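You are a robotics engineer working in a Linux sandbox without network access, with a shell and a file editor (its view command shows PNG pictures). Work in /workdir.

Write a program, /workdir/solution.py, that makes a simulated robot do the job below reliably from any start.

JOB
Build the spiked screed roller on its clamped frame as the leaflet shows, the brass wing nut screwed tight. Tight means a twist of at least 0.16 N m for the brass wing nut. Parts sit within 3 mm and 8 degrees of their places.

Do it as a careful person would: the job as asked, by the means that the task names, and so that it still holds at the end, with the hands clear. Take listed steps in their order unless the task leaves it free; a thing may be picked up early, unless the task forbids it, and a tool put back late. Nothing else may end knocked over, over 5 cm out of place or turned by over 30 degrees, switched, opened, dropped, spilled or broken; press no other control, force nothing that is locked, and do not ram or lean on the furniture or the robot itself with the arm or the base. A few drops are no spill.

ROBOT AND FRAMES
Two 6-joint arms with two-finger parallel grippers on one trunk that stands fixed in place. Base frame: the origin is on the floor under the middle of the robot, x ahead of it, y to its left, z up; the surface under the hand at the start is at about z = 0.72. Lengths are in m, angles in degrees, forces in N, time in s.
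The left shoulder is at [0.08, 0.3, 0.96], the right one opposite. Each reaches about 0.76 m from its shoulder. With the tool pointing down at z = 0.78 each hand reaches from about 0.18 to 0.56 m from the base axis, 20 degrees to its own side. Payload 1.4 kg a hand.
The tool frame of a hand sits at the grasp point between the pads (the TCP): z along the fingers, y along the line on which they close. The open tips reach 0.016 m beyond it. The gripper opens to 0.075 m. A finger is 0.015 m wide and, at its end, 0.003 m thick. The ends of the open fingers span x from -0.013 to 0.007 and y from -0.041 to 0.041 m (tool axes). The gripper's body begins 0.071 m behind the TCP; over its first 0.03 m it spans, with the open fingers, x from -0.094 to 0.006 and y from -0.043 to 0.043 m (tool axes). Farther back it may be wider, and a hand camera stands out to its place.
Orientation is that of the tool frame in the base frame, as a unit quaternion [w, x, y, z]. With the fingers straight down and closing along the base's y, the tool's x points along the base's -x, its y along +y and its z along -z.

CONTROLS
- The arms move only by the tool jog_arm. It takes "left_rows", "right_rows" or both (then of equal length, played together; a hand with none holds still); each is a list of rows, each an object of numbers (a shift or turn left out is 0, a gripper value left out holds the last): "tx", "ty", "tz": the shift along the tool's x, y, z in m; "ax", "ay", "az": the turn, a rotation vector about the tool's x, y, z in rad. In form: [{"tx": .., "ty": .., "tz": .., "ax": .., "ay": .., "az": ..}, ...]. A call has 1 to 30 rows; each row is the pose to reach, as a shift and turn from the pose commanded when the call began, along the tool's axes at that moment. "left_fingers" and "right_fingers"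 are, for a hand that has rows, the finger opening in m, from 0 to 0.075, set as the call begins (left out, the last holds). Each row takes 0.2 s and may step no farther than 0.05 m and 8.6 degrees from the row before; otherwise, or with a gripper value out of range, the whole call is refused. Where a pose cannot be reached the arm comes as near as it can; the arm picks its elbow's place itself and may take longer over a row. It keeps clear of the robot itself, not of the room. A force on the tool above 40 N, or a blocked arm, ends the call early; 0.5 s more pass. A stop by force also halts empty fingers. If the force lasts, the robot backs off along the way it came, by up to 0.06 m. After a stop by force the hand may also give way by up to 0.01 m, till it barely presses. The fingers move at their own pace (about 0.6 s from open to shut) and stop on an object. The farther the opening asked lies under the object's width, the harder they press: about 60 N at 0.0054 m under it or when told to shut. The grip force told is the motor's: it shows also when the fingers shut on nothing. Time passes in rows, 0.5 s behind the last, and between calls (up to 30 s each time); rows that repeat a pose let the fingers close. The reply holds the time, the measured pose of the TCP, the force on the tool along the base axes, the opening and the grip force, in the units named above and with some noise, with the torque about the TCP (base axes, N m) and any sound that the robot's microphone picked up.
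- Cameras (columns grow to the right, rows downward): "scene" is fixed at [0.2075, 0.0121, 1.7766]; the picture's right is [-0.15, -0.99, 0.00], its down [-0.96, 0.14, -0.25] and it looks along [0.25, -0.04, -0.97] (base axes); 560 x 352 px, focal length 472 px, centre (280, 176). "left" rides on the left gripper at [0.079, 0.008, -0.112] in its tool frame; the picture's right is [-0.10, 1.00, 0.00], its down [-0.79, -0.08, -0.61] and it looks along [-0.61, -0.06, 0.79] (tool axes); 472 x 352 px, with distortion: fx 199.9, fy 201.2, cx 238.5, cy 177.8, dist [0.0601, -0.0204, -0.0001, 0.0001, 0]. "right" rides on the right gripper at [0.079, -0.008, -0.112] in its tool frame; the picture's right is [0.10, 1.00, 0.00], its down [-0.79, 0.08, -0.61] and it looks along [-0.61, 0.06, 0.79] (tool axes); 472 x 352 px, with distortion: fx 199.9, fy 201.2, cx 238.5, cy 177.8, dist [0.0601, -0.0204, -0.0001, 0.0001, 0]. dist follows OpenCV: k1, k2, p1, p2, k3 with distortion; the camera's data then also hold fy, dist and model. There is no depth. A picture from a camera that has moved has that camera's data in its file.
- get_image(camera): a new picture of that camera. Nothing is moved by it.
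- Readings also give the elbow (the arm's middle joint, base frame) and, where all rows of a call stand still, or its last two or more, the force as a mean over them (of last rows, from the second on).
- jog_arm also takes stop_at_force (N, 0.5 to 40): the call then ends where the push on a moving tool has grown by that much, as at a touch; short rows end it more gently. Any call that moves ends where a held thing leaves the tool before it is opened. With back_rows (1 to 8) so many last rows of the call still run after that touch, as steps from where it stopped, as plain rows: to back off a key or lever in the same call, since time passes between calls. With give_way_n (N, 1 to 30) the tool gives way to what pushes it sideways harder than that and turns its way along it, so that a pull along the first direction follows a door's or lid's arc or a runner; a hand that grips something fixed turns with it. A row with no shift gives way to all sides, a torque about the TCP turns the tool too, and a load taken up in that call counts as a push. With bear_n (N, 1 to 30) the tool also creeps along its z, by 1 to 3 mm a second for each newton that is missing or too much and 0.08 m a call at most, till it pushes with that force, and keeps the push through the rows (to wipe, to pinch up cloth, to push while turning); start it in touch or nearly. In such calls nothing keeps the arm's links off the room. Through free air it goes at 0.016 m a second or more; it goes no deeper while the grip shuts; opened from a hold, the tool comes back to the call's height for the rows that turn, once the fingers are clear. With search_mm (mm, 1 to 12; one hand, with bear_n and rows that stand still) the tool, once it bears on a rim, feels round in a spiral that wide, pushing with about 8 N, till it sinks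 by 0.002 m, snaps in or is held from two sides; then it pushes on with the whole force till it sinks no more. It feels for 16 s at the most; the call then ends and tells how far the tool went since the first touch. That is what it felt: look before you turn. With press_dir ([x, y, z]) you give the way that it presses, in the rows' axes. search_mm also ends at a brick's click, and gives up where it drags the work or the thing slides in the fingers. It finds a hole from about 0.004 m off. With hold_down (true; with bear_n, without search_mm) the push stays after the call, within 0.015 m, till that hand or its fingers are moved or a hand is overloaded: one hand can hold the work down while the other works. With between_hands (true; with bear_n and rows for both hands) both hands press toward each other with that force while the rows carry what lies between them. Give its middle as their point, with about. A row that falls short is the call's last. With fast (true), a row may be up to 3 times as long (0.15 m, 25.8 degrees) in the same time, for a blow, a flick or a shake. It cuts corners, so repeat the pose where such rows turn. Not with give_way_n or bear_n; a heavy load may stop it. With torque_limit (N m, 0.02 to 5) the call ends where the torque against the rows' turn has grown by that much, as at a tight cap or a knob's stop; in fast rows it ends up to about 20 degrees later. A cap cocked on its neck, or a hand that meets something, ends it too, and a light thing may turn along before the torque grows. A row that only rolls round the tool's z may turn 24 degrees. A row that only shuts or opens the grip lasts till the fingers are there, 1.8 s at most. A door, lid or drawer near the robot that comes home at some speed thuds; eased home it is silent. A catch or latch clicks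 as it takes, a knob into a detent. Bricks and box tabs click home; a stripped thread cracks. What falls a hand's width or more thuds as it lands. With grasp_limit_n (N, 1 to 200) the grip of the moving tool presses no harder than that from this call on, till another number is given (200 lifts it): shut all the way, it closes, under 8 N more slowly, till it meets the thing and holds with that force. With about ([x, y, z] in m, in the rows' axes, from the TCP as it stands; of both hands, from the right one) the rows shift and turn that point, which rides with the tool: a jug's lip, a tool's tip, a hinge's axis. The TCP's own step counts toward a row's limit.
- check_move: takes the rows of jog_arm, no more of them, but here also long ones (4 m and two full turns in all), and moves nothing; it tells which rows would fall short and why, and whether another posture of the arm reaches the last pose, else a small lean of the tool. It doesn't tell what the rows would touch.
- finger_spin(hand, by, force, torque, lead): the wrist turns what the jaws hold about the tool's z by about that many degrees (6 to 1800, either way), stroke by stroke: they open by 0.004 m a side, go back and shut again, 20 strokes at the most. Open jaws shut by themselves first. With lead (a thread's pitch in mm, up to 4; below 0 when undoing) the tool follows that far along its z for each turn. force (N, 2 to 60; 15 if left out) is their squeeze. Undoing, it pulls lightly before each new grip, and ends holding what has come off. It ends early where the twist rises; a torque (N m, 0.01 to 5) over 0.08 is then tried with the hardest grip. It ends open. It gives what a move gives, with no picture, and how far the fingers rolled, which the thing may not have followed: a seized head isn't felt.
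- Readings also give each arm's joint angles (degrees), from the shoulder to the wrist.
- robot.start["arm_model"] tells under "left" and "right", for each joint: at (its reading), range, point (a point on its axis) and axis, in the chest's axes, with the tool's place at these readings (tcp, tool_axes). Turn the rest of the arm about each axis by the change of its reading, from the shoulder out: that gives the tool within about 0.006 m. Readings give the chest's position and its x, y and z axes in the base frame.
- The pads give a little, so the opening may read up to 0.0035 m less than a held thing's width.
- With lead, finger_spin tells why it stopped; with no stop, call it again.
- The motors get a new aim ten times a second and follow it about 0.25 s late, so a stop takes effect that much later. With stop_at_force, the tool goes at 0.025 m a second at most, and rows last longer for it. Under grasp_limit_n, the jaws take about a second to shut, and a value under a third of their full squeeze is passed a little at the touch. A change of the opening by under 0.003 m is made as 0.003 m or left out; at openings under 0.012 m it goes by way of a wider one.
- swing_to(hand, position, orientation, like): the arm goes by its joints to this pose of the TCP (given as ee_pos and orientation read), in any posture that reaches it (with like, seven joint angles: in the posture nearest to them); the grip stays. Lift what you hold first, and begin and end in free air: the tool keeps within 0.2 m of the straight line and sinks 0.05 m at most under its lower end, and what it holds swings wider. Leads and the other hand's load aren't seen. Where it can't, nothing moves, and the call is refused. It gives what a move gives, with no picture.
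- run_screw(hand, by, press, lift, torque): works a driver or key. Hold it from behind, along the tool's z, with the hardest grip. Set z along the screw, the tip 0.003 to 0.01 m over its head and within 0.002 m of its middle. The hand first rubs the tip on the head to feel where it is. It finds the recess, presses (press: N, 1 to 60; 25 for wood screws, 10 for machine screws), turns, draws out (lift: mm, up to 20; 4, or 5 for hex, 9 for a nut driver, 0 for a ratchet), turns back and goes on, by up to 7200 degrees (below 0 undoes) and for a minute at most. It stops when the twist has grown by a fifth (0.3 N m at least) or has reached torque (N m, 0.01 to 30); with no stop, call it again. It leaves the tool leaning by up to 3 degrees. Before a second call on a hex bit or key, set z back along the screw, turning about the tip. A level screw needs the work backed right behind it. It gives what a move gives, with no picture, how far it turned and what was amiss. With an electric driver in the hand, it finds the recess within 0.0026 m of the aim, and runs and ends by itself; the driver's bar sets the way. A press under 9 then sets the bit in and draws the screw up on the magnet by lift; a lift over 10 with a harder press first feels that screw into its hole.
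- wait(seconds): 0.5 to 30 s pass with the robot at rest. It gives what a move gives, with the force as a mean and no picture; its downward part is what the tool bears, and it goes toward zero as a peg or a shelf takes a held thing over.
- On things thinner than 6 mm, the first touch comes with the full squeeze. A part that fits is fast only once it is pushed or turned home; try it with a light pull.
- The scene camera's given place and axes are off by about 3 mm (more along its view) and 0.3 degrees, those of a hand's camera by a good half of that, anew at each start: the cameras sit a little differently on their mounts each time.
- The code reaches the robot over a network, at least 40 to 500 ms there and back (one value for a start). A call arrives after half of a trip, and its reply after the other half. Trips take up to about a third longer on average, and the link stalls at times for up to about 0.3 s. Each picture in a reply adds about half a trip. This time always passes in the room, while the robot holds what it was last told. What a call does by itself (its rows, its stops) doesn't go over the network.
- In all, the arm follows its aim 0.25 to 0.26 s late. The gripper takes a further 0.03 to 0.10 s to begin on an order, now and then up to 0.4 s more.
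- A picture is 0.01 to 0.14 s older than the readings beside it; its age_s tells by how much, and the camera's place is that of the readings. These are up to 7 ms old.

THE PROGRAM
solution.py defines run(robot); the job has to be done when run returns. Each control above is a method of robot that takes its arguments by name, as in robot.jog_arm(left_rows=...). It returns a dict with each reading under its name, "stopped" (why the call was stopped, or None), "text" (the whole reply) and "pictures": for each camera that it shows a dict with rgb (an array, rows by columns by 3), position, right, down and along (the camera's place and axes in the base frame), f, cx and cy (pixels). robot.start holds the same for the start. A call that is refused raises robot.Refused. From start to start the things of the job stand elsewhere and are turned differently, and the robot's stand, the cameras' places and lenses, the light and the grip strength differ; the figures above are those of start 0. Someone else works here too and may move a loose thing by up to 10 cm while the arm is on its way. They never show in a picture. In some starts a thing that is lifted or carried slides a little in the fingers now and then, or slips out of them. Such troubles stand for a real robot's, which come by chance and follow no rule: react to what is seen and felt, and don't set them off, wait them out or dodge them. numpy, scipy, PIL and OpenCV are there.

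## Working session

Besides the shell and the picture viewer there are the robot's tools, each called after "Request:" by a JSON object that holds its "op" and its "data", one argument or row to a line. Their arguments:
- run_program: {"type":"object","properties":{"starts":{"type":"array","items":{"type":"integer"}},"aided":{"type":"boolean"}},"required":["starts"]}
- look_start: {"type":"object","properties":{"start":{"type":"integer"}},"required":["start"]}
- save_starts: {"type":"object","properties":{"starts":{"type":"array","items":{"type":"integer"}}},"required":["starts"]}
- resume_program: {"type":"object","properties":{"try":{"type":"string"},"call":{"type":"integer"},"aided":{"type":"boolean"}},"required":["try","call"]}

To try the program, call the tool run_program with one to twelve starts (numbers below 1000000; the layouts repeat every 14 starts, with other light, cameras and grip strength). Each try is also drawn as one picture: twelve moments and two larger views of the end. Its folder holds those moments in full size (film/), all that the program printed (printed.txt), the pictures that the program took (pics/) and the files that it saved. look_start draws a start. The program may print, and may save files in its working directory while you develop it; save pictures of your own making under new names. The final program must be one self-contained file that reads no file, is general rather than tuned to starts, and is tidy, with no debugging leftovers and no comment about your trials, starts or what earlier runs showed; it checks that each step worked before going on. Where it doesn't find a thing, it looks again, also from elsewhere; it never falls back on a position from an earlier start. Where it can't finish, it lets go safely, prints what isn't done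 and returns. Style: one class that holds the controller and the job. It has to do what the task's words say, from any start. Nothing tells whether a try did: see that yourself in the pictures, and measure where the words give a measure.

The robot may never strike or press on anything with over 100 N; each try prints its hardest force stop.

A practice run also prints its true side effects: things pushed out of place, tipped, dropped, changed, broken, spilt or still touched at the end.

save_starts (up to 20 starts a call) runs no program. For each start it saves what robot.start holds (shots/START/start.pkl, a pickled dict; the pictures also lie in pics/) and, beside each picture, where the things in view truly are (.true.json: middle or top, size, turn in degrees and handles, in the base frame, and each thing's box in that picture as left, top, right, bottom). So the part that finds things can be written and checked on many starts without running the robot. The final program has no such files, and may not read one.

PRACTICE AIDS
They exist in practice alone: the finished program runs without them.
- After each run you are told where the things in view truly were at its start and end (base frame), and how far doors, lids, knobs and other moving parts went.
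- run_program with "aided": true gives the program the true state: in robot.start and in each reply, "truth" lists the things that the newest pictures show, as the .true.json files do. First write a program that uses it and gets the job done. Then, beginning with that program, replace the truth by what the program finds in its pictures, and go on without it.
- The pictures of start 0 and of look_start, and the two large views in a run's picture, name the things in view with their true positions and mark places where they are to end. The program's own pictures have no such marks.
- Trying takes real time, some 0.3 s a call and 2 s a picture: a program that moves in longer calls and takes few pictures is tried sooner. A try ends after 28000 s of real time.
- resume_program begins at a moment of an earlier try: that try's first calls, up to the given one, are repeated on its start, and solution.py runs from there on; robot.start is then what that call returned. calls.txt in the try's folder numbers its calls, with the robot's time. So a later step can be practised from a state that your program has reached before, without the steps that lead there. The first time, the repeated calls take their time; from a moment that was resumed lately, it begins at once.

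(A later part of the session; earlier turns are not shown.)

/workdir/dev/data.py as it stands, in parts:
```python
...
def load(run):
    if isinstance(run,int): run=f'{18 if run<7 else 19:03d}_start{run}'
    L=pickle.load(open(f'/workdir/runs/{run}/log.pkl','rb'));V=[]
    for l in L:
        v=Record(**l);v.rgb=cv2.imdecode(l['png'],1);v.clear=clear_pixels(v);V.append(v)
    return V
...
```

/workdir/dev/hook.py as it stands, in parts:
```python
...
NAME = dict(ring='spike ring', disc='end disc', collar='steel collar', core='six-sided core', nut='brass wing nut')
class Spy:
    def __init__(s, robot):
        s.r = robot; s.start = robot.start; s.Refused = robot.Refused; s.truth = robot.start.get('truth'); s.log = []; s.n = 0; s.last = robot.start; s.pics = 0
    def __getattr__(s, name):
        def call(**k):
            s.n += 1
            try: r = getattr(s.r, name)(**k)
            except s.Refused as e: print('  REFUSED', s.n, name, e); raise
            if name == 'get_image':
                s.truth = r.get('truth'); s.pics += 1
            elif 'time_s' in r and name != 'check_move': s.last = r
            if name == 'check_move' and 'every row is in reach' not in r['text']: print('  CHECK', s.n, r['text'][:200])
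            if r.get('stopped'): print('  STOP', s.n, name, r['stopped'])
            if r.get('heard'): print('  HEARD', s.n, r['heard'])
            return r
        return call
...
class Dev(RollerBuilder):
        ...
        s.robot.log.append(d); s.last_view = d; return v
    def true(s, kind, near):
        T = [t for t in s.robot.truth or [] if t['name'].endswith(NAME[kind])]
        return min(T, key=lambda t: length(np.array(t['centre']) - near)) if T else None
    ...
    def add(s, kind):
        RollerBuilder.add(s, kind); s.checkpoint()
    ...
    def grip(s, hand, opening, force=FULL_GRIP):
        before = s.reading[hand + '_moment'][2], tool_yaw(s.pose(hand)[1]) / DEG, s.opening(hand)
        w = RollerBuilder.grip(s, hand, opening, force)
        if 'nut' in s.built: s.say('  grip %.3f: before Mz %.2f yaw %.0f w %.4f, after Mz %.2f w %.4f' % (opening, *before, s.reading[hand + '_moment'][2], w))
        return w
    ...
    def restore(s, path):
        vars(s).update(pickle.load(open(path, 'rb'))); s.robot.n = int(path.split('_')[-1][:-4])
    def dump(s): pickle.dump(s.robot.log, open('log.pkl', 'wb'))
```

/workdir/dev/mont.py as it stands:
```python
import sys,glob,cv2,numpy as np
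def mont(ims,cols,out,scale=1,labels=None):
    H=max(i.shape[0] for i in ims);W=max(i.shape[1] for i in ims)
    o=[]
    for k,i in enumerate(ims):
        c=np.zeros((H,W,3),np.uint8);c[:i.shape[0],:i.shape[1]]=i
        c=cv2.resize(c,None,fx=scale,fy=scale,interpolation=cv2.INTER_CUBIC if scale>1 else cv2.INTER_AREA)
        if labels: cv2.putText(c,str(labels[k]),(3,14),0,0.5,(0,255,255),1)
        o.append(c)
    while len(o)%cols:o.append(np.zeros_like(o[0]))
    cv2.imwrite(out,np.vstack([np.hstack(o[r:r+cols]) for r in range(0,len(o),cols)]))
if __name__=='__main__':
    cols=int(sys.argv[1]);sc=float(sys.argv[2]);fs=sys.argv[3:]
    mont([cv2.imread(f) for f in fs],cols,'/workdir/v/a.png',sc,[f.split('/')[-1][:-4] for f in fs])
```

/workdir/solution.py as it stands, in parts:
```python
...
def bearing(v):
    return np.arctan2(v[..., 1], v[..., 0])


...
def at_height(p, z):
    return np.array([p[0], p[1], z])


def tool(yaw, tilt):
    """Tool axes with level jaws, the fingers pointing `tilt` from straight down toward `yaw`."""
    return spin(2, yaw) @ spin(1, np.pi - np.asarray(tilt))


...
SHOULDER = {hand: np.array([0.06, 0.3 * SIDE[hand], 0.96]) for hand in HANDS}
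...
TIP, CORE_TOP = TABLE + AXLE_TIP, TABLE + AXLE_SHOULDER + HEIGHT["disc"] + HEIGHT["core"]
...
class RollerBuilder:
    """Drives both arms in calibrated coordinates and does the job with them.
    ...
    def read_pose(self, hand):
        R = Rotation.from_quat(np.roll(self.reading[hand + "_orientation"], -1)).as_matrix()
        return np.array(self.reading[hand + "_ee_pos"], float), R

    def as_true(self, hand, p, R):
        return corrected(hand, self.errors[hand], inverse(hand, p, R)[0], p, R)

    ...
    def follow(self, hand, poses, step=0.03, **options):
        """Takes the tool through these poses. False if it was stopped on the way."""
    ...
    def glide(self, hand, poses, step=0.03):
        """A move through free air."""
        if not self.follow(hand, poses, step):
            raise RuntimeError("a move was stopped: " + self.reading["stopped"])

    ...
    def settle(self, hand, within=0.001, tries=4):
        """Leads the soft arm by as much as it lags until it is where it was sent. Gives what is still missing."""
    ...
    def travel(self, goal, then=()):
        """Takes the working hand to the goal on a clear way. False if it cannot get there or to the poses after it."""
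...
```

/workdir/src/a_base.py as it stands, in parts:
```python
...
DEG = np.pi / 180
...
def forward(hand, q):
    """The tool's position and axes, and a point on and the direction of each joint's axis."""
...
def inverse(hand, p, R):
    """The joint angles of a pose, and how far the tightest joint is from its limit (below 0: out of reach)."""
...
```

```bash
cd /workdir && ls runs | tail -12 && ls runs/024_start0 && cat runs/024_start0/printed.txt | cut -c1-190 | head -120
```

```text
019_start13
019_start7
019_start8
019_start9
020_start0
021_start0
022_start0
023_start0
024_start0
024_start1
024_start2
024_start3
calls.txt
film
film.png
log.pkl
pics
printed.txt
solution.py
state_116.pkl
state_161.pkl
state_195.pkl
state_230.pkl
state_267.pkl
state_327.pkl
state_356.pkl
state_447.pkl
state_484.pkl
state_508.pkl
state_624.pkl
state_657.pkl
state_91.pkl
[91 86s] checkpoint 0 cpu 41
frame [455.2 -50.9 720. ] [('ri', np.float64(0.26)), ('ri', np.float64(0.25)), ('ri', np.float64(0.25)), ('ri', np.float64(0.24)), ('ri', np.float64(0.23)), ('ri', np.float64(0.22)), ('ri', 
[94 122s] approach disc right fit yaw -10 tilt 45 cost 3.8 [ 570.8 -260.1  720. ]
[95 122s] locate score 0.54 moved [2.3 0.3 0. ] vs truth [-0.6 -1.3  0. ] tilt 0/0
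[97 123s] approach disc right fit yaw -10 tilt 45 cost 2.6 [ 573.2 -260.2  720. ]
[102 130s] picked width 0.0378 lead [0. 0. 0.]
[106 136s] held ['0.71', '0.75'] change [ 0.4  0.5 -0.1] [-0.  -0.1  0. ] vs truth [-1.8  1.2 -0.4] tilt 0/0
[106 136s] axle 0.43 at 0.3, miss 0.0
[108 144s] sweep disc right [ 2.   0.  -8.1] yaw 30 off -2 tilt 45
[109 146s] press [  2.1   0.4 -10. ]
[113 154s] lowered to 0.9268 of 0.8330 in 4 calls
[116 157s] SEATED disc [('0.37', array([-0.4,  0.6, -0.6]))] [('disc', 0.768)]
[116 157s] checkpoint 1 cpu 44
[119 161s] approach core right fit yaw 44 tilt 45 cost 0.5 [ 504.6 -157.3  734. ]
[120 161s] locate score 0.57 moved [ 0.5 -0.6  0. ] vs truth [-2.8  0.8  0. ] tilt 0/0 dyaw 1
[122 163s] approach core right fit yaw 43 tilt 45 cost 0.2 [ 505.4 -157.4  734. ]
[129 172s] picked width 0.0195 lead [ 1.  -0.5 -3. ]
[135 178s] held ['0.50', '0.53'] change [1.2 1.7 0.1] [ 0. -2. -0.] vs truth [-0.9  1.9 -0.1] tilt 2/0 dyaw 2
[135 178s] axle 0.52 at 0.5, miss -2.5
[140 183s] held ['0.49', '0.51'] change [ 0.6 -0.  -0.7] [-0.  -1.2 -0. ] vs truth [-2.1  2.  -0.1] tilt 1/2 dyaw 2
[140 183s] axle 0.50 at 0.3, miss 0.5
[142 185s] held ['0.49', '0.50'] change [ 0.4 -0.  -0.1] [-0.  -0.7 -0. ] vs truth [-2.4  2.4 -0.3] tilt 1/2 dyaw 2
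[142 185s] axle 0.50 at 0.6, miss 0.5
[144 193s] sweep core right [ 4.6  1.3 -6.9] yaw 30 off -2 tilt 43
[145 194s] press [  3.8   1.5 -15.5]
[158 214s] lowered to 0.7735 of 0.7740 in 13 calls
[161 217s] SEATED core [('0.39', array([-0.3,  0.5,  0.4]))] [('core', 0.838), ('disc', 0.768)]
[161 217s] checkpoint 2 cpu 46
[164 231s] approach ring right fit yaw 20 tilt 45 cost 2.5 [ 390.7 -101.6  720. ]
[165 231s] locate score 0.54 moved [1.8 0.9 0. ] vs truth [-1.8  0.6  0. ] tilt 0/0 dyaw -0
[167 234s] approach ring right fit yaw 20 tilt 45 cost 2.3 [ 392.1 -100.1  720. ]
[176 244s] picked width 0.0566 lead [-0.5 -1.3 -2.1]
[181 249s] held ['0.50', '0.54'] change [ 0.6  0.2 -0.3] [-0.   0.9 -0.2] vs truth [-2.5 -0.  -0.6] tilt 1/0 dyaw -0
[181 249s] axle 0.53 at 0.5, miss 1.0
[183 251s] held ['0.49', '0.51'] change [ 0.5 -0.4 -0.1] [-0.   0.2 -0. ] vs truth [-1.5 -0.2 -0.8] tilt 1/0 dyaw -0
[183 251s] axle 0.50 at 0.1, miss -0.6
[185 254s] held ['0.50', '0.53'] change [0.6 0.2 0.1] [-0.  -0.  -0.1] vs truth [-1.2 -0.5 -1.5] tilt 1/0 dyaw -0
[185 254s] axle 0.52 at -0.1, miss -0.0
[187 263s] sweep ring right [ 2.9 -0.7 -4.8] yaw 26 off -6 tilt 45
[188 265s] press [  2.   -0.7 -10.7]
[192 270s] lowered to 0.8286 of 0.8321 in 4 calls
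[195 273s] SEATED ring [] [('core', 0.838), ('ring', 0.782), ('disc', 0.768)]
[195 273s] checkpoint 3 cpu 59
[197 285s] approach ring right fit yaw 10 tilt 45 cost 2.0 [436.2  57.8 720. ]
[198 285s] locate score 0.54 moved [2.  0.6 0. ] vs truth [-1.3 -2.   0. ] tilt 0/0 dyaw 0
[200 288s] approach ring right fit yaw 10 tilt 45 cost 1.7 [438.1  58.8 720. ]
[206 296s] picked width 0.0563 lead [ 1.4 -0.8 -0.9]
[212 303s] held ['0.50', '0.51'] change [ 0.5  0.1 -0.1] [-0.   0.7 -0.3] vs truth [-2.5  0.9 -0.7] tilt 1/0 dyaw -1
[212 303s] axle 0.50 at 0.7, miss 3.4
[214 306s] held ['0.52', '0.52'] change [ 0.6  0.2 -0.1] [-0.  -0.1 -0.1] vs truth [-0.8  1.1 -0.9] tilt 1/0 dyaw -0
[214 306s] axle 0.47 at 0.6, miss -1.1
[216 308s] held ['0.50', '0.50'] change [ 0.5 -0.  -0.3] [0.  0.  0.4] vs truth [-1.5  0.9 -1. ] tilt 1/0 dyaw -0
[216 308s] axle 0.43 at 0.6, miss -0.3
[218 317s] sweep ring right [ 3.6  0.2 -3.9] yaw 36 off 3 tilt 45
[219 318s] press [ 2.5 -1.4 -5.2]
[227 331s] lowered to 0.8342 of 0.8319 in 8 calls
[230 334s] SEATED ring [] [('ring', 0.782), ('ring', 0.798), ('disc', 0.768)]
[230 334s] checkpoint 4 cpu 71
[232 346s] approach ring right fit yaw 30 tilt 45 cost 1.6 [535.9 127.2 720. ]
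[233 346s] locate score 0.51 moved [1.2 1.6 0. ] vs truth [-3.4 -0.2  0. ] tilt 0/0 dyaw -0
[235 348s] approach ring right fit yaw 30 tilt 45 cost 1.2 [536.1 129.2 720. ]
[245 359s] picked width 0.0566 lead [-0.3  0.2 -2.7]
[250 365s] held ['0.49', '0.53'] change [ 0.7 -0.  -0.3] [0.  1.6 0.6] vs truth [-3.   0.5 -0.6] tilt 2/0 dyaw 0
[250 365s] axle 0.43 at 0.3, miss 2.6
[252 368s] held ['0.50', '0.51'] change [ 0.7  0.4 -0.2] [0.  0.3 0. ] vs truth [-2.3  0.5 -0.9] tilt 2/0 dyaw 0
[252 368s] axle 0.43 at 0.6, miss 0.2
[254 377s] sweep ring right [ 2.4  0.7 -3.4] yaw 31 off -1 tilt 45
[255 379s] press [-0.3 -0.1 -6.5]
[264 392s] lowered to 0.8354 of 0.8312 in 9 calls
[267 394s] SEATED ring [] [('ring', 0.798), ('ring', 0.814), ('disc', 0.768)]
[267 394s] checkpoint 5 cpu 81
[269 404s] approach ring right fit yaw 30 tilt 45 cost 1.1 [440.2 182.4 720. ]
[270 404s] locate score 0.50 moved [0.2 2.4 0. ] vs truth [-4.   0.6  0. ] tilt 0/0 dyaw -1
[272 407s] approach ring right fit yaw 30 tilt 45 cost 0.6 [439.2 184.5 720. ]
[279 416s] picked width 0.0566 lead [ 0.1 -0.8 -2.5]
[285 423s] held ['0.49', '0.51'] change [ 0.9 -0.1  0.6] [-0.   1.3 -0.6] vs truth [-3.3  0.8 -0.5] tilt 2/1 dyaw -1
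[285 423s] axle 0.42 at 0.5, miss 2.5
[287 426s] held ['0.49', '0.50'] change [ 0.9 -0.  -0. ] [-0.  -0.1 -0.7] vs truth [-2.6  0.2 -0.5] tilt 1/1 dyaw -2
[287 426s] axle 0.41 at 0.5, miss -0.0
[289 435s] sweep ring right [ 1.8 -0.6 -3.9] yaw 29 off -3 tilt 45
[290 436s] press [ 1.1 -2.2 -4.6]
[295 442s] held ['0.49', '0.51'] change [ 0.6 -0.1 -0.1] [-0.  -0.2 -0. ] vs truth [-1.9 -0.2 -0.2] tilt 1/1 dyaw -2
[295 442s] axle 0.51 at 0.2, miss 2.3
[297 444s] held ['0.50', '0.52'] change [ 0.7  0.3 -0.2] [0. 0. 0.] vs truth [-1.   0.4 -0.6] tilt 1/1 dyaw -2
[297 444s] axle 0.49 at 0.6, miss -0.5
[299 454s] sweep ring right [ 3.6  0.8 -2.4] yaw 30 off -2 tilt 46
[305 460s] held ['0.51', '0.51'] change [ 0.7 -0.2 -0. ] [0.  0.2 0.3] vs truth [-0.2  0.3 -1.1] tilt 1/1 dyaw -2
[305 460s] axle 0.50 at 0.3, miss 1.8
[307 462s] held ['0.50', '0.50'] change [ 0.6  0.1 -0.2] [ 0.  -0.1  0.5] vs truth [-0.4  0.1 -1.1] tilt 1/1 dyaw -1
[307 462s] axle 0.49 at 0.1, miss 0.1
[309 465s] held ['0.51', '0.51'] change [ 0.6 -0.3  0. ] [ 0.  -0.2  0.1] vs truth [ 0.7  0.6 -1.1] tilt 0/1 dyaw -1
[309 465s] axle 0.48 at 0.4, miss 2.1
[311 467s] held ['0.51', '0.51'] change [ 0.4  0.2 -0.5] [ 0.  -0.   0.3] vs truth [ 0.9 -0.  -1.2] tilt 1/1 dyaw -1
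[311 467s] axle 0.50 at 0.4, miss 1.4
[313 470s] held ['0.51', '0.52'] change [ 0.5 -0.2  0.2] [-0.  -0.2 -0.4] vs truth [ 2.   0.4 -0.8] tilt 0/1 dyaw -1
[313 470s] axle 0.51 at 0.2, miss 0.7
[315 479s] sweep ring right [ 5.6  0.1 -3.9] yaw 30 off -2 tilt 46
[316 480s] press [ 4.9 -0.7 -5.3]
[324 492s] lowered to 0.8279 of 0.8269 in 8 calls
[327 495s] SEATED ring [] [('ring', 0.83), ('ring', 0.814), ('disc', 0.768)]
[327 495s] checkpoint 6 cpu 91
[329 502s] approach ring right fit yaw 80 tilt 45 cost 0.6 [305.9 -88.1 720. ]
[330 502s] locate score 0.48 moved [ 1.2 -0.5  0. ] vs truth [-1.2  1.2  0. ] tilt 0/0 dyaw -0
[332 506s] approach ring right fit yaw 80 tilt 45 cost 0.2 [306.6 -87.  720. ]
[339 514s] picked width 0.0566 lead [ 0.3 -0.6 -1.2]
[344 520s] held ['0.51', '0.51'] change [ 0.7 -0.1  1. ] [0.  1.7 0.2] vs truth [-2.9 -0.5 -0.3] tilt 2/0 dyaw -0
[344 520s] axle 0.49 at 0.3, miss -0.2
[346 529s] sweep ring right [ 0.6 -0.3 -9.3] yaw 26 off -6 tilt 45
[347 531s] press [ -0.8  -1.4 -16.7]
[353 540s] lowered to 0.8404 of 0.8380 in 6 calls
[356 543s] SEATED ring [] [('ring', 0.83), ('ring', 0.814), ('disc', 0.768)]
[356 543s] checkpoint 7 cpu 98
[358 548s] approach ring right fit yaw 30 tilt 30 cost 0.9 [327.7 228.1 720. ]
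[359 548s] locate score 0.49 moved [0.7 0.9 0. ] vs truth [-3.3 -1.3  0. ] tilt 0/0 dyaw 0
[361 551s] approach ring right fit yaw 30 tilt 30 cost 0.3 [327.9 229.2 720. ]
[368 558s] picked width 0.0707 lead [ -8.4 -16.  -16. ]
Setback: something is in the fingers' way
[417 610s] searched [('ring', [291.0, 266.0], '0.23'), ('ring', [641.0, 151.0], '0.20'), ('ring', [628.0, 5.0], '0.18'), ('disc', [429.0, -187.0], '0.30'), ('nut', [425.0, -370.0], '0.08'), 
[420 624s] approach ring left fit yaw 70 tilt 30 cost 1.0 [290.6 265.7 720. ]
[421 624s] locate score 0.45 moved [0.5 0.6 0. ] vs truth [-3.4  1.8  0. ] tilt 0/0 dyaw 0
```

View /workdir/start0/pics/000_scene.png

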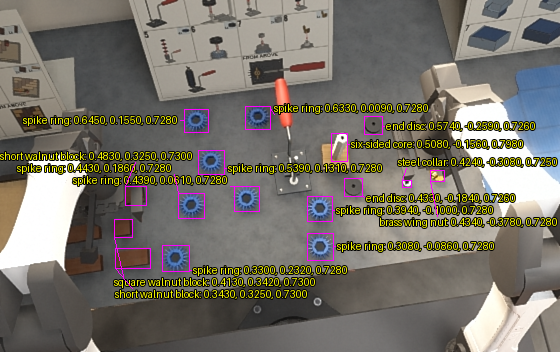

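```bash
cd /workdir && for i in 0 1 2 3; do echo == $i; grep -E "held|picked|Setback|HEARD|STOP" runs/024_start$i/printed.txt | awk '/held/{ if (p) print; p=0; next} /picked/{p=1; printf "%s %s w=%s | ", $1,$2,$5; next} {print}' | cut -c1-175; done; head -c 600 runs/024_start0/calls.txt
```

```text
== 0
[102 130s] w=0.0378 | [106 136s] held ['0.71', '0.75'] change [ 0.4  0.5 -0.1] [-0.  -0.1  0. ] vs truth [-1.8  1.2 -0.4] tilt 0/0
[129 172s] w=0.0195 | [135 178s] held ['0.50', '0.53'] change [1.2 1.7 0.1] [ 0. -2. -0.] vs truth [-0.9  1.9 -0.1] tilt 2/0 dyaw 2
[176 244s] w=0.0566 | [181 249s] held ['0.50', '0.54'] change [ 0.6  0.2 -0.3] [-0.   0.9 -0.2] vs truth [-2.5 -0.  -0.6] tilt 1/0 dyaw -0
[206 296s] w=0.0563 | [212 303s] held ['0.50', '0.51'] change [ 0.5  0.1 -0.1] [-0.   0.7 -0.3] vs truth [-2.5  0.9 -0.7] tilt 1/0 dyaw -1
[245 359s] w=0.0566 | [250 365s] held ['0.49', '0.53'] change [ 0.7 -0.  -0.3] [0.  1.6 0.6] vs truth [-3.   0.5 -0.6] tilt 2/0 dyaw 0
[279 416s] w=0.0566 | [285 423s] held ['0.49', '0.51'] change [ 0.9 -0.1  0.6] [-0.   1.3 -0.6] vs truth [-3.3  0.8 -0.5] tilt 2/1 dyaw -1
[339 514s] w=0.0566 | [344 520s] held ['0.51', '0.51'] change [ 0.7 -0.1  1. ] [0.  1.7 0.2] vs truth [-2.9 -0.5 -0.3] tilt 2/0 dyaw -0
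[368 558s] w=0.0707 | Setback: something is in the fingers' way
[429 635s] w=0.0563 | [434 642s] held ['0.44', '0.45'] change [ 0.8 -0.3  1.1] [ 0.   0.5 -0.9] vs truth [ 0.6 -3.3 -1. ] tilt 0/2 dyaw -1
[459 680s] w=0.0563 | [464 687s] held ['0.44', '0.47'] change [ 0.2  0.3 -0.1] [-0.   0.4  0.4] vs truth [-0.5 -2.   0.4] tilt 0/1 dyaw -0
[496 732s] w=0.0566 | [501 739s] held ['0.41', '0.42'] change [0.5 0.2 0.5] [ 0.   1.3 -0. ] vs truth [-2.8 -2.7  1.7] tilt 1/0 dyaw -1
[523 774s] w=0.0387 | [528 781s] held ['0.52', '0.71'] change [ 6.3 -0.4 -4.1] [ 0.  12.1  0. ] vs truth [ 7.3 -2.6 -5.8] tilt 13/1
  HEARD 543 thud
Setback: the disc does not show in its place
[608 881s] w=0.0387 | [614 889s] held ['0.69', '0.78'] change [ 0.6  0.7 -0.2] [-0.   0.4 -0. ] vs truth [-1.7  0.8 -0.7] tilt 0/1
[638 926s] w=0.0166 | [643 933s] held ['0.66', '0.79'] change [ 4.3  0.6 -2.6] [-0.  12.2 -0. ] vs truth [ 3.4  1.1 -3.8] tilt 13/0
[672 978s] w=0.0118 | [710 1015s] w=0.0118 | [731 1045s] w=0.0128 | [735 1053s] held ['0.14', '0.28'] change [ 4.9 -3.  -7.6] [-0.   5.2 -0. ] vs truth [12.2  7.8 -5.6] tilt 5
Setback: the nut does not go onto the axle
[925 1349s] w=0.0106 | Setback: the fingers missed the nut
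[985 1416s] w=0.0102 | [1005 1445s] w=0.0000 | Setback: the fingers missed the nut
    raise RuntimeError("the fingers missed the %s" % grasp.held.kind)
== 1
[102 155s] w=0.0381 | [108 164s] held ['0.64', '0.75'] change [ 3.6  0.7 -3. ] [ 0. 13.  0.] vs truth [12.6 -0.  -5.1] tilt 13/0
  HEARD 123 thud
Setback: the disc does not show in its place
[182 284s] w=0.0384 | [187 291s] held ['0.63', '0.76'] change [ 3.9  0.2 -2.8] [ 0.  13.2  0. ] vs truth [11.5 -0.4 -5.2] tilt 13/0
Setback: the disc does not show in its place
Setback: no disc is in sight
Setback: no disc is in sight
Setback: no disc is in sight
== 2
[105 142s] w=0.0383 | [110 150s] held ['0.64', '0.66'] change [ 0.5  0.4 -0.9] [-0.  -0.2  0. ] vs truth [ 1.3 -0.3 -1.6] tilt 0/1
[138 195s] w=0.0203 | [144 202s] held ['0.55', '0.62'] change [ 6.   0.3 -2.3] [-0.  -3.8  0. ] vs truth [-0.1 -0.8 -0.4] tilt 3/1 dyaw 14
[193 284s] w=0.0557 | [197 289s] held ['0.45', '0.45'] change [ 0.4  0.3 -0.6] [-0.   0.8 -0.1] vs truth [ 0.5 -1.  -0.2] tilt 1/0 dyaw -0
[242 368s] w=0.0563 | [246 373s] held ['0.51', '0.54'] change [ 0.6 -0.  -1.4] [-0.   1.9  0.3] vs truth [ 2.3 -0.5 -1. ] tilt 2/0 dyaw 0
[292 451s] w=0.0560 | [298 458s] held ['0.46', '0.48'] change [ 0.4  0.2 -0.6] [-0.   0.7  0.1] vs truth [ 1.8 -0.7 -0.6] tilt 1/1 dyaw 0
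[322 502s] w=0.0568 | [327 509s] held ['0.45', '0.43'] change [ 0.9 -0.4 -0.6] [ 0.   1.4 -0.3] vs truth [ 1.1 -0.4 -0.6] tilt 1/1 dyaw -0
[389 610s] w=0.0568 | [394 617s] held ['0.44', '0.44'] change [ 0.4  0.2 -0.7] [ 0.   0.4 -0.7] vs truth [-0.2 -1.1 -0.5] tilt 0/0 dyaw -0
[477 766s] w=0.0560 | [482 773s] held ['0.48', '0.52'] change [0.7 0.9 0.3] [ 0.   0.2 -0.1] vs truth [ 1.4  1.4 -0.8] tilt 0/0 dyaw -1
[504 810s] w=0.0565 | [509 816s] held ['0.45', '0.50'] change [0.8 1.  0.1] [ 0.  -0.  -0.8] vs truth [ 1.7  1.2 -0.1] tilt 0/0 dyaw 0
[529 849s] w=0.0563 | [535 857s] held ['0.47', '0.51'] change [1.2 0.8 0.8] [ 0.  -0.8 -0.9] vs truth [ 1.5  1.9 -0.6] tilt 1/0 dyaw -0
[553 888s] w=0.0386 | [557 893s] held ['0.73', '0.74'] change [ 0.4  0.9 -1. ] [0.  0.7 0. ] vs truth [ 2.6  1.1 -1.6] tilt 1/1
[581 933s] w=0.0168 | [586 939s] held ['0.58', '0.60'] change [ 0.3  0.6 -0.8] [0.  1.6 0. ] vs truth [ 1.6  1.2 -0.3] tilt 2/1
[623 996s] w=0.0386 | [624 996s] held ['0.33', '0.34'] change [-0.3  0.2  0.3] [ 0.2 -0.1  0. ] vs truth [0.6 1.6 0.4] tilt 89/90 dyaw 2
[649 1035s] w=0.0148 | [654 1041s] held ['0.58', '0.59'] change [1.  1.1 0.3] [0.  1.3 0.6] vs truth [ 3.2 -1.  -1. ] tilt 1/0 dyaw 1
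== 3
[103 152s] w=0.0386 | [108 159s] held ['0.73', '0.73'] change [ 0.2  0.4 -0.4] [-0.   0.2 -0. ] vs truth [ 0.1  3.2 -0.8] tilt 0/0
[141 213s] w=0.0209 | [146 219s] held ['0.66', '0.69'] change [6.6 1.9 0.3] [-0.  -4.6 -0. ] vs truth [ 0.6  4.8 -0.6] tilt 4/0 dyaw 12
[178 285s] w=0.0567 | [183 291s] held ['0.57', '0.46'] change [ 0.9 -0.1 -0.3] [-0.   0.1 -0.3] vs truth [ 0.   2.4 -1. ] tilt 0/0 dyaw -0
Setback: the ring does not show in its place
[252 411s] w=0.0567 | [257 417s] held ['0.39', '0.41'] change [0.7 0.4 0.5] [0.  0.8 0. ] vs truth [-0.6  0.8 -1.3] tilt 1/1 dyaw -0
[354 586s] w=0.0563 | [360 594s] held ['0.37', '0.37'] change [ 0.1  0.3 -1.4] [ 0.  -0.4  0.2] vs truth [-1.9  1.1 -2.6] tilt 0/1 dyaw 1
Setback: the ring does not show in its place
[434 715s] w=0.0566 | [439 722s] held ['0.39', '0.42'] change [ 0.6  0.4 -0.1] [ 0.   0.6 -0.2] vs truth [-1.7  0.8 -1. ] tilt 1/1 dyaw -1
Setback: the ring does not show in its place
[513 838s] w=0.0566 | [518 845s] held ['0.35', '0.40'] change [-0.1  0.4 -1. ] [-0.  -0.9  0. ] vs truth [-2.2  0.9 -2.2] tilt 1/0 dyaw 0
Setback: the ring does not show in its place
[624 996s] w=0.0567 | [629 1003s] held ['0.53', '0.46'] change [1.4 0.1 0.6] [-0.   0.7 -0.8] vs truth [-1.   3.3 -0.6] tilt 1/1 dyaw -1
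Setback: the ring does not show in its place
1 1.8 s jog_arm
2 3.3 s swing_to
3 5.2 s jog_arm
4 6.7 s swing_to
5 6.8 s get_image
6 11.0 s swing_to
7 12.1 s wait
8 12.2 s get_image
9 13.5 s swing_to
10 14.6 s wait
11 14.8 s get_image
12 16.1 s swing_to
13 17.2 s wait
14 17.3 s get_image
15 18.7 s swing_to
16 19.8 s wait
17 20.0 s get_image
18 21.1 s swing_to
19 22.2 s wait
20 22.3 s get_image
21 23.6 s swing_to
22 24.7 s wait
23 24.8 s get_image
24 26.4 s swing_to
25 27.5 s wait
26 27.6 s get_image
27 29.0 s swing_to
28 30.2 s wait
29 30.3 s get_image
30 31.4 s swing_to
31 32.6 s wait
32 32.7 s get_image
33 34.0 s swing_to
34 35.2 s wait
```

```bash
cd /workdir && python - <<'E'
import re
s=open('dev/hook.py').read()
s=s.replace("    def true(s, kind, near):","""    def follow(s, hand, poses, step=0.03, **o):
        r = RollerBuilder.follow(s, hand, poses, step, **o)
        if r: s.robot.moves.append((s.robot.n, hand, s.command[hand], s.read_pose(hand), s.reading[hand + '_ft_force'], s.reading[hand + '_moment'], s.reading[hand + '_joint angles']))
        return r
    def true(s, kind, near):""")
s=s.replace("s.pics = 0","s.pics = 0; s.moves = []")
s=s.replace("    def dump(s): pickle.dump(s.robot.log, open('log.pkl', 'wb'))","    def dump(s): pickle.dump(s.robot.log, open('log.pkl', 'wb')); pickle.dump(s.robot.moves, open('moves.pkl', 'wb'))")
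s=s.replace("class Spy:","import builtins\nDEVLOG = None\ndef print(*a, **k):\n    global DEVLOG\n    DEVLOG = DEVLOG or open('dev.txt', 'w')\n    k['flush'] = True; builtins.print(*a, file=DEVLOG, **k)\nclass Spy:")
open('dev/hook.py','w').write(s)
E
cat > dev/tail2.py <<'E'
def run(robot):
    b = Dev(Spy(robot)); b.restore('/workdir/runs/024_start0/state_161.pkl')
    try:
        print(list(robot.start))
        b.add('ring'); b.add('ring')
    except Exception: print(traceback.format_exc())
    b.dump()
E
cat src/*.py dev/hook.py dev/tail2.py > solution.py
```

```text
(no output)
```

Request:
{"op": "resume_program", "data": {
  "try": "024_start0",
  "call": 161,
  "aided": true
}}

```text
start 0: the program ran to its end; ended at 326 s after 63 calls; force stops 0; side effects: none; picture: runs/025_start0/film.png
truly, at the start (base frame, m): six-sided core middle [0.508, -0.156, 0.798], turned -96.0 degrees; spike ring middle [0.308, -0.086, 0.728], turned 174.0 degrees; spike ring middle [0.394, -0.1, 0.728], turned -7.0 degrees; spike ring middle [0.439, 0.061, 0.728], turned -27.0 degrees; spike ring middle [0.443, 0.186, 0.728], turned -119.0 degrees; spike ring middle [0.33, 0.232, 0.728], turned 45.0 degrees; spike ring middle [0.539, 0.131, 0.728], turned -2.0 degrees; spike ring middle [0.633, 0.009, 0.728], turned 121.0 degrees; spike ring middle [0.645, 0.155, 0.728], turned -83.0 degrees; end disc middle [0.574, -0.259, 0.726], turned 6.0 degrees; end disc middle [0.433, -0.184, 0.726], turned 179.0 degrees; steel collar middle [0.424, -0.308, 0.725], turned -45.0 degrees; brass wing nut middle [0.434, -0.378, 0.728], turned 26.0 degrees; square walnut block middle [0.413, 0.342, 0.73], turned -91.0 degrees; short walnut block middle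 [0.343, 0.325, 0.73], turned -91.0 degrees; short walnut block middle [0.483, 0.325, 0.73], turned -89.0 degrees
truly, at the end (base frame, m): six-sided core middle [0.458, -0.049, 0.838], turned -122.0 degrees; spike ring middle [0.308, -0.086, 0.728], turned 174.0 degrees; spike ring middle [0.458, -0.049, 0.782], turned -1.0 degrees; spike ring middle [0.458, -0.049, 0.798], turned -1.0 degrees; spike ring middle [0.443, 0.186, 0.728], turned -119.0 degrees; spike ring middle [0.33, 0.232, 0.728], turned 45.0 degrees; spike ring middle [0.539, 0.131, 0.728], turned -2.0 degrees; spike ring middle [0.633, 0.009, 0.728], turned 121.0 degrees; spike ring middle [0.645, 0.155, 0.728], turned -83.0 degrees; end disc middle [0.458, -0.05, 0.768], turned 51.0 degrees; steel collar middle [0.424, -0.308, 0.725], turned -45.0 degrees; brass wing nut middle [0.434, -0.378, 0.728], turned 26.0 degrees; peg block middle [0.501, -0.158, 0.74], turned -96.0 degrees; long walnut block middle [0.343, 0.445, 0.73], turned -90.0 degrees; long walnut block middle [0.413, 0.445, 0.73], turned -89.0 degrees; short walnut block middle [0.343, 0.325, 0.73], turned -91.0 degrees
truly, parts that move: blue mailer left inner wall turns from 90 (shut) to 0 (open) degrees: -0 at the start, -0 to -0 on the way, -0 at the end; blue mailer left wall top turns from 90 (shut) to 0 (open) degrees: -0 at the start, -0 to -0 on the way, -0 at the end; blue mailer left outer wall turns from 90 (shut) to 0 (open) degrees: -0 at the start, -0 to -0 on the way, -0 at the end
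```

```bash
cd /workdir && cat runs/025_start0/dev.txt | cut -c1-170 && cat > dev/t_stiff.py <<'E'
exec(open('/workdir/dev/data.py').read())
M=pickle.load(open('runs/%s/moves.pkl'%sys.argv[1],'rb'))
D=[];T=[]
for n,hand,cmd,rd,F,Mo,ja in M:
    qc=inverse(hand,*cmd)[0];q=inverse(hand,*rd)[0]
    p,R,pts,ax=forward(hand,q)
    tau=(np.cross(p-pts,F)*ax).sum(-1)+ax@Mo
    D.append(qc-q);T.append(-tau)
    print(n,(qc-q)/DEG,-tau,np.array(F),np.array(Mo))
D=np.array(D);T=np.array(T)
for j in range(6):
    k,c=np.polyfit(D[:,j],T[:,j],1);print(j,'k %.1f c %.2f res %.3f'%(k,c,np.std(T[:,j]-k*D[:,j]-c)))
E
python dev/t_stiff.py 025_start0
```

```text
['stopped', 'text', 'time_s', 'left_ee_pos', 'left_orientation', 'left_ft_force', 'left_moment', 'left_gripper_width', 'left_grasp_force', 'left_joint angles', 'left_elbo
[164 231s] approach ring right fit yaw 20 tilt 45 cost 2.5 [ 390.7 -101.6  720. ]
[165 231s] locate score 0.54 moved [1.8 1.3 0. ] vs truth [-1.8  0.9  0. ] tilt 0/0 dyaw -0
[167 233s] approach ring right fit yaw 20 tilt 45 cost 2.3 [392.  -99.8 720. ]
[173 241s] picked width 0.0566 lead [1.6 1.3 0.3]
[178 246s] held ['0.49', '0.52'] change [ 0.8 -0.2  1. ] [-0.   0.9 -0.6] vs truth [-1.8 -0.7 -1. ] tilt 2/0 dyaw -0
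[178 246s] axle 0.50 at -0.2, miss 3.1
[180 249s] held ['0.50', '0.53'] change [ 0.4 -0.  -0.3] [-0.   0.2 -0.2] vs truth [-1.7  0.2 -0.7] tilt 2/0 dyaw -0
[180 249s] axle 0.53 at 0.3, miss 0.5
[182 251s] held ['0.50', '0.52'] change [ 0.6 -0.  -0.2] [-0.   0.1 -0.2] vs truth [-1.  -0.1 -0.9] tilt 2/0 dyaw -2
[182 251s] axle 0.52 at -0.0, miss 0.4
[184 260s] sweep ring right [ 3.3 -0.5 -3.5] yaw 27 off -6 tilt 45
[185 262s] press [ 2.  -2.7 -6.5]
[190 268s] lowered to 0.8314 of 0.8313 in 5 calls
[193 271s] SEATED ring [] [('core', 0.838), ('ring', 0.782), ('disc', 0.768)]
[193 271s] checkpoint 3 cpu 13
[195 282s] approach ring right fit yaw 10 tilt 45 cost 2.0 [436.2  57.8 720. ]
[196 282s] locate score 0.54 moved [2.3 0.3 0. ] vs truth [-1.  -2.3  0. ] tilt 0/0 dyaw -0
[198 286s] approach ring right fit yaw 10 tilt 45 cost 1.7 [438.4  58.5 720. ]
[204 294s] picked width 0.0563 lead [ 1.5 -0.5 -0.7]
[209 300s] held ['0.50', '0.51'] change [ 0.3  0.3 -0.7] [0.  0.6 0.5] vs truth [-1.6  0.8 -0.4] tilt 1/0 dyaw -0
[209 300s] axle 0.48 at 0.7, miss 1.3
[211 302s] held ['0.50', '0.52'] change [ 0.6  0.1 -0.2] [0.  0.5 0. ] vs truth [-1.6  0.9 -1.2] tilt 1/0 dyaw -0
[211 302s] axle 0.44 at 0.9, miss -0.2
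[213 311s] sweep ring right [ 2.2  1.5 -9.9] yaw 36 off 3 tilt 45
[214 313s] press [  1.3   1.1 -13.7]
[221 322s] lowered to 0.8341 of 0.8314 in 7 calls
[224 325s] SEATED ring [] [('ring', 0.782), ('ring', 0.798), ('disc', 0.768)]
[224 325s] checkpoint 4 cpu 25
164 [ 0.26 -0.03 -0.08  0.59  0.28  0.29] [ 0.33  0.31  0.54  0.22 -0.19  0.08] [ 1.4 -0.2  0.8] [-0.09  0.05  0.  ]
167 [ 0.22 -0.02 -0.37  0.48  0.32  0.3 ] [ 0.41 -0.25 -0.71 -0.36 -0.21  0.13] [-0.7 -2.   0. ] [-0.03 -0.01  0.05]
168 [ 0.08  0.26 -0.58  0.49  0.12 -0.02] [ 0.11  0.62  0.07  0.08 -0.1  -0.04] [-0.9 -0.7  2.4] [-0.01  0.03 -0.07]
169 [-0.01  0.27 -0.3  -0.25  0.02 -0.04] [ 0.52  0.41  0.15  0.1  -0.24  0.02] [ 0.5 -1.2  1.4] [ 0.    0.04 -0.03]
170 [-0.02  0.3  -0.3  -0.1   0.03 -0.14] [-0.3  -0.52 -0.18 -0.2   0.13 -0.08] [-0.1  1.1 -1.5] [-0.06  0.08 -0.08]
172 [-0.14 -0.13  0.03 -0.62 -0.19 -0.28] [ 0.06 -0.86 -0.28 -0.23  0.02 -0.02] [ 0.7  0.3 -2.9] [ 0.02 -0.01 -0.02]
173 [-0.04 -0.28  0.12 -0.02 -0.06  0.02] [ 0.61 -0.08  0.14  0.08 -0.29  0.05] [ 1.6 -0.9 -0.6] [-0.01 -0.03 -0.03]
175 [-0.4  -0.12  0.23 -0.31 -0.3  -0.35] [-0.09 -0.1  -1.15 -0.9  -0.    0.04] [-3.6 -2.1 -0.4] [-0.04  0.    0.  ]
176 [-0.28 -0.35  0.51 -0.44 -0.22 -0.4 ] [-0.21  0.23  1.03  0.74  0.07 -0.09] [2.4 2.2 0.7] [ 0.01  0.01 -0.05]
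177 [ 0.21 -0.4   0.24 -0.48  0.22  0.11] [ 0.08 -0.03  0.24  0.2  -0.03  0.02] [1.  0.4 0. ] [-0.02  0.    0.01]
179 [ 0.23 -0.2   0.04 -0.3   0.34  0.24] [ 0.09  0.06  0.32  0.23 -0.03 -0.  ] [1.  0.4 0.2] [0.   0.01 0.  ]
181 [ 0.34 -0.19  0.02 -0.28  0.38  0.21] [-0.23  0.04 -0.25 -0.24  0.09 -0.01] [-1.2 -0.2  0.1] [-0.01  0.03  0.01]
183 [ 0.14 -0.    0.35 -0.4   0.18  0.02] [ 0.18  0.13 -0.16 -0.19 -0.07  0.05] [-0.6 -0.9  0.5] [-0.04  0.05  0.02]
184 [ 0.08  0.65 -0.31 -0.68 -0.27 -0.01] [-0.02  0.44 -0.58 -0.54 -0.02  0.01] [-3.1 -1.9  1.3] [ 0.    0.   -0.01]
185 [-0.02  0.49  0.16 -0.39 -0.16 -0.08] [ 0.24  0.21  0.13  0.01 -0.11 -0.02] [ 0.1 -0.4  0.6] [-0.03  0.04 -0.06]
186 [-0.05  0.    0.33 -0.5   0.2  -0.22] [-0.38 -0.08 -0.27 -0.19  0.16 -0.06] [-1.1  0.3  0. ] [ 0.01  0.05 -0.01]
187 [-0.07  0.19  0.3  -0.49  0.15 -0.19] [-0.24  0.62  0.47  0.16  0.11  0.01] [-0.3  0.3  1.5] [-0.01  0.04  0.05]
188 [-0.03  0.1   0.08 -0.15  0.32 -0.1 ] [-0.3   0.35  0.46  0.21  0.14 -0.04] [0.3 0.9 0.7] [0.01 0.05 0.02]
189 [-0.07  0.13  0.08 -0.21  0.15 -0.19] [-0.33  0.3   0.32  0.15  0.12 -0.04] [-0.1  0.8  0.6] [ 0.    0.01 -0.01]
190 [-0.03  0.09 -0.09 -0.03  0.46 -0.16] [-0.34  0.16  0.12  0.04  0.12 -0.02] [-0.4  0.6  0.4] [-0.01  0.01  0.01]
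192 [ 0.26 -0.16 -0.18  0.24  0.2   0.1 ] [ 0.03 -0.4  -0.93 -0.44 -0.05  0.03] [-1.8 -1.2 -0.8] [ 0.02 -0.11 -0.01]
195 [-0.31 -0.22  0.13  0.28 -0.48 -0.39] [ 0.08 -0.65 -1.41 -0.8  -0.07  0.08] [-2.5 -2.8 -0.3] [ 0.01  0.01 -0.03]
198 [-0.3  -0.15  0.16  0.27 -0.54 -0.34] [-0.79 -0.36 -0.71 -0.37  0.24 -0.03] [-2.6 -0.4 -0.3] [ 0.04 -0.02 -0.01]
199 [-0.34  0.53 -0.46 -0.1  -0.39 -0.41] [ 0.17 -0.23 -1.32 -0.82 -0.24  0.1 ] [-3.1 -3.3  1.4] [-0.06  0.02 -0.08]
200 [-0.23  0.25 -0.35  0.12 -0.32 -0.32] [-0.22 -0.21 -0.66 -0.41  0.    0.04] [-1.8 -1.1  0.6] [-0.05  0.05 -0.03]
201 [-0.12  0.31 -0.38  0.19 -0.21 -0.35] [ 0.62 -0.02 -0.91 -0.54 -0.32  0.11] [-1.6 -3.2  1.5] [ 0.    0.01 -0.02]
203 [-0.19 -0.37  0.34  0.08 -0.3  -0.28] [-0.25 -0.21  0.33  0.23  0.16 -0.05] [ 0.9  1.5 -1.2] [ 0.01 -0.01  0.02]
204 [ 0.24 -0.55  0.45 -0.26  0.09  0.03] [-0.11 -0.46 -0.05  0.1   0.11 -0.05] [ 0.5  0.8 -1.4] [ 0.05 -0.04  0.01]
206 [ 0.25  0.3  -1.27  0.83  0.18  0.26] [ 0.3   0.28  0.83  0.51 -0.1  -0.06] [2.2 0.8 0.9] [ 0.    0.09 -0.07]
207 [ 0.31  0.34 -0.87  0.39  0.03  0.15] [-0.04  0.2   0.79  0.53  0.01 -0.02] [2.  1.4 0.7] [-0.02  0.05 -0.01]
208 [ 0.18  0.09  0.01 -0.14 -0.09  0.07] [ 0.32 -0.04 -0.1  -0.07 -0.08 -0.03] [ 0.1 -0.7 -0.1] [ 0.05  0.03 -0.02]
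210 [ 0.14 -0.02  0.24 -0.28 -0.08  0.14] [-0.08  0.08 -0.05 -0.06  0.05 -0.04] [-0.5 -0.1  0.1] [ 0.04  0.   -0.01]
212 [-0.03  0.19  0.18 -0.39 -0.21  0.02] [-0.2   0.93  0.73  0.21  0.06  0.02] [-0.4  0.2  2.3] [-0.07  0.04  0.02]
213 [-0.05  0.17 -0.24 -0.7  -0.57 -0.05] [ 0.43 -0.1  -0.46 -0.29 -0.15  0.06] [-0.7 -1.6 -0.1] [ 0.   -0.01  0.02]
214 [-0.01  0.03  0.17 -0.58 -0.51 -0.  ] [ 0.52  0.26  0.37  0.17 -0.21  0.07] [ 1.1 -0.6  0.6] [-0.05  0.01 -0.01]
215 [-0.05  0.2   0.37 -1.05 -0.51 -0.05] [ 0.57  0.29  0.13 -0.   -0.22  0.03] [ 0.3 -1.2  0.8] [-0.03  0.03 -0.03]
216 [-0.04  0.23  0.34 -1.04 -0.5  -0.04] [ 0.32  0.24 -0.08 -0.12 -0.13  0.04] [-0.5 -1.1  0.8] [-0.04  0.02 -0.01]
217 [-0.1   0.22  0.17 -0.83 -0.49  0.05] [ 0.39  0.88  1.01  0.44 -0.14  0.03] [1.5 0.  1.9] [-0.05  0.07 -0.01]
218 [-0.04  0.27  0.06 -0.68 -0.53 -0.03] [ 0.17  0.14 -0.08 -0.11 -0.08 -0.01] [-0.4 -0.6  0.6] [-0.04  0.05 -0.04]
219 [-0.04  0.28  0.06 -0.7  -0.53 -0.03] [-0.18 -0.11 -0.13 -0.09  0.04 -0.  ] [-0.3  0.3 -0.1] [-0.06  0.03 -0.01]
220 [-0.08  0.07  0.1  -0.57 -0.8  -0.07] [ 0.17 -0.26 -0.5  -0.25 -0.05 -0.02] [-0.8 -0.9 -0.4] [ 0.04 -0.02 -0.02]
221 [-0.11 -0.03 -0.17 -0.44 -0.78 -0.14] [ 0.35 -0.18 -0.71 -0.39 -0.14 -0.02] [-1.5 -1.7  0. ] [ 0.03 -0.03 -0.06]
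223 [-0.25 -0.5   0.79 -0.32 -0.37 -0.28] [-0.29 -0.18  0.42  0.32  0.09 -0.04] [ 1.4  1.8 -1. ] [ 0.01 -0.04 -0.03]
0 k 20.2 c 0.06 res 0.311
1 k 32.8 c 0.01 res 0.334
2 k 10.4 c -0.07 res 0.588
3 k -0.0 c -0.07 res 0.357
4 k 4.9 c -0.02 res 0.132
5 k 1.1 c 0.01 res 0.051
```

```bash
cd /workdir && cat > dev/tail2.py <<'E'
def run(robot):
    b = Dev(Spy(robot)); b.restore('/workdir/runs/024_start0/state_161.pkl')
    try:
        hand = b.hand; R = tool(bearing(b.frame.p - SHOULDER[hand]), 45 * DEG)
        p = at_height(b.frame.p, TIP - 0.018) - R @ [-0.003, 0, 0.004]
        b.grip(hand, 0.04)
        b.travel((p + 0.05 * Z, R)); b.glide(hand, [(p, R)], 0.01); b.settle(hand); print(b.grip(hand, 0))
        q0 = inverse(hand, *b.read_pose(hand))[0]
        for j in range(6):
            for s in (1, -1):
                q = q0.copy(); q[j] += s * (2.0 if j < 3 else 5) * DEG
                pr, Rr = forward(hand, q)[:2]
                b.lead[hand] *= 0
                b.follow(hand, [b.as_true(hand, pr, Rr)] * 10)
                b.follow(hand, [b.as_true(hand, *forward(hand, q0)[:2])])
        b.grip(hand, 0.04)
    except Exception: print(traceback.format_exc())
    b.dump()
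E
cat src/*.py dev/hook.py dev/tail2.py > solution.py
```

```text
(no output)
```

Request:
{"op": "resume_program", "data": {
  "try": "024_start0",
  "call": 161
}}

```text
start 0: the program ran to its end; ended at 268 s after 31 calls; force stops 0; side effects: none; picture: runs/026_start0/film.png
truly, at the start (base frame, m): six-sided core middle [0.508, -0.156, 0.798], turned -96.0 degrees; spike ring middle [0.308, -0.086, 0.728], turned 174.0 degrees; spike ring middle [0.394, -0.1, 0.728], turned -7.0 degrees; spike ring middle [0.439, 0.061, 0.728], turned -27.0 degrees; spike ring middle [0.443, 0.186, 0.728], turned -119.0 degrees; spike ring middle [0.33, 0.232, 0.728], turned 45.0 degrees; spike ring middle [0.539, 0.131, 0.728], turned -2.0 degrees; spike ring middle [0.633, 0.009, 0.728], turned 121.0 degrees; spike ring middle [0.645, 0.155, 0.728], turned -83.0 degrees; end disc middle [0.574, -0.259, 0.726], turned 6.0 degrees; end disc middle [0.433, -0.184, 0.726], turned 179.0 degrees; steel collar middle [0.424, -0.308, 0.725], turned -45.0 degrees; brass wing nut middle [0.434, -0.378, 0.728], turned 26.0 degrees; square walnut block middle [0.413, 0.342, 0.73], turned -91.0 degrees; short walnut block middle [0.343, 0.325, 0.73], turned -91.0 degrees; short walnut block middle [0.483, 0.325, 0.73], turned -89.0 degrees
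truly, at the end (base frame, m): six-sided core middle [0.457, -0.05, 0.838], turned -121.0 degrees; spike ring middle [0.308, -0.086, 0.728], turned 174.0 degrees; spike ring middle [0.394, -0.1, 0.728], turned -7.0 degrees; spike ring middle [0.439, 0.061, 0.728], turned -27.0 degrees; spike ring middle [0.443, 0.186, 0.728], turned -119.0 degrees; spike ring middle [0.33, 0.232, 0.728], turned 45.0 degrees; spike ring middle [0.539, 0.131, 0.728], turned -2.0 degrees; spike ring middle [0.633, 0.009, 0.728], turned 121.0 degrees; spike ring middle [0.645, 0.155, 0.728], turned -83.0 degrees; end disc middle [0.458, -0.05, 0.768], turned 51.0 degrees; steel collar middle [0.424, -0.308, 0.725], turned -45.0 degrees; brass wing nut middle [0.434, -0.378, 0.728], turned 26.0 degrees; long walnut block middle [0.343, 0.445, 0.73], turned -90.0 degrees; roller leaflet middle [0.802, 0.026, 0.853], turned -91.0 degrees; long walnut block middle [0.413, 0.445, 0.73], turned -89.0 degrees; short walnut block middle [0.343, 0.325, 0.73], turned -91.0 degrees
```

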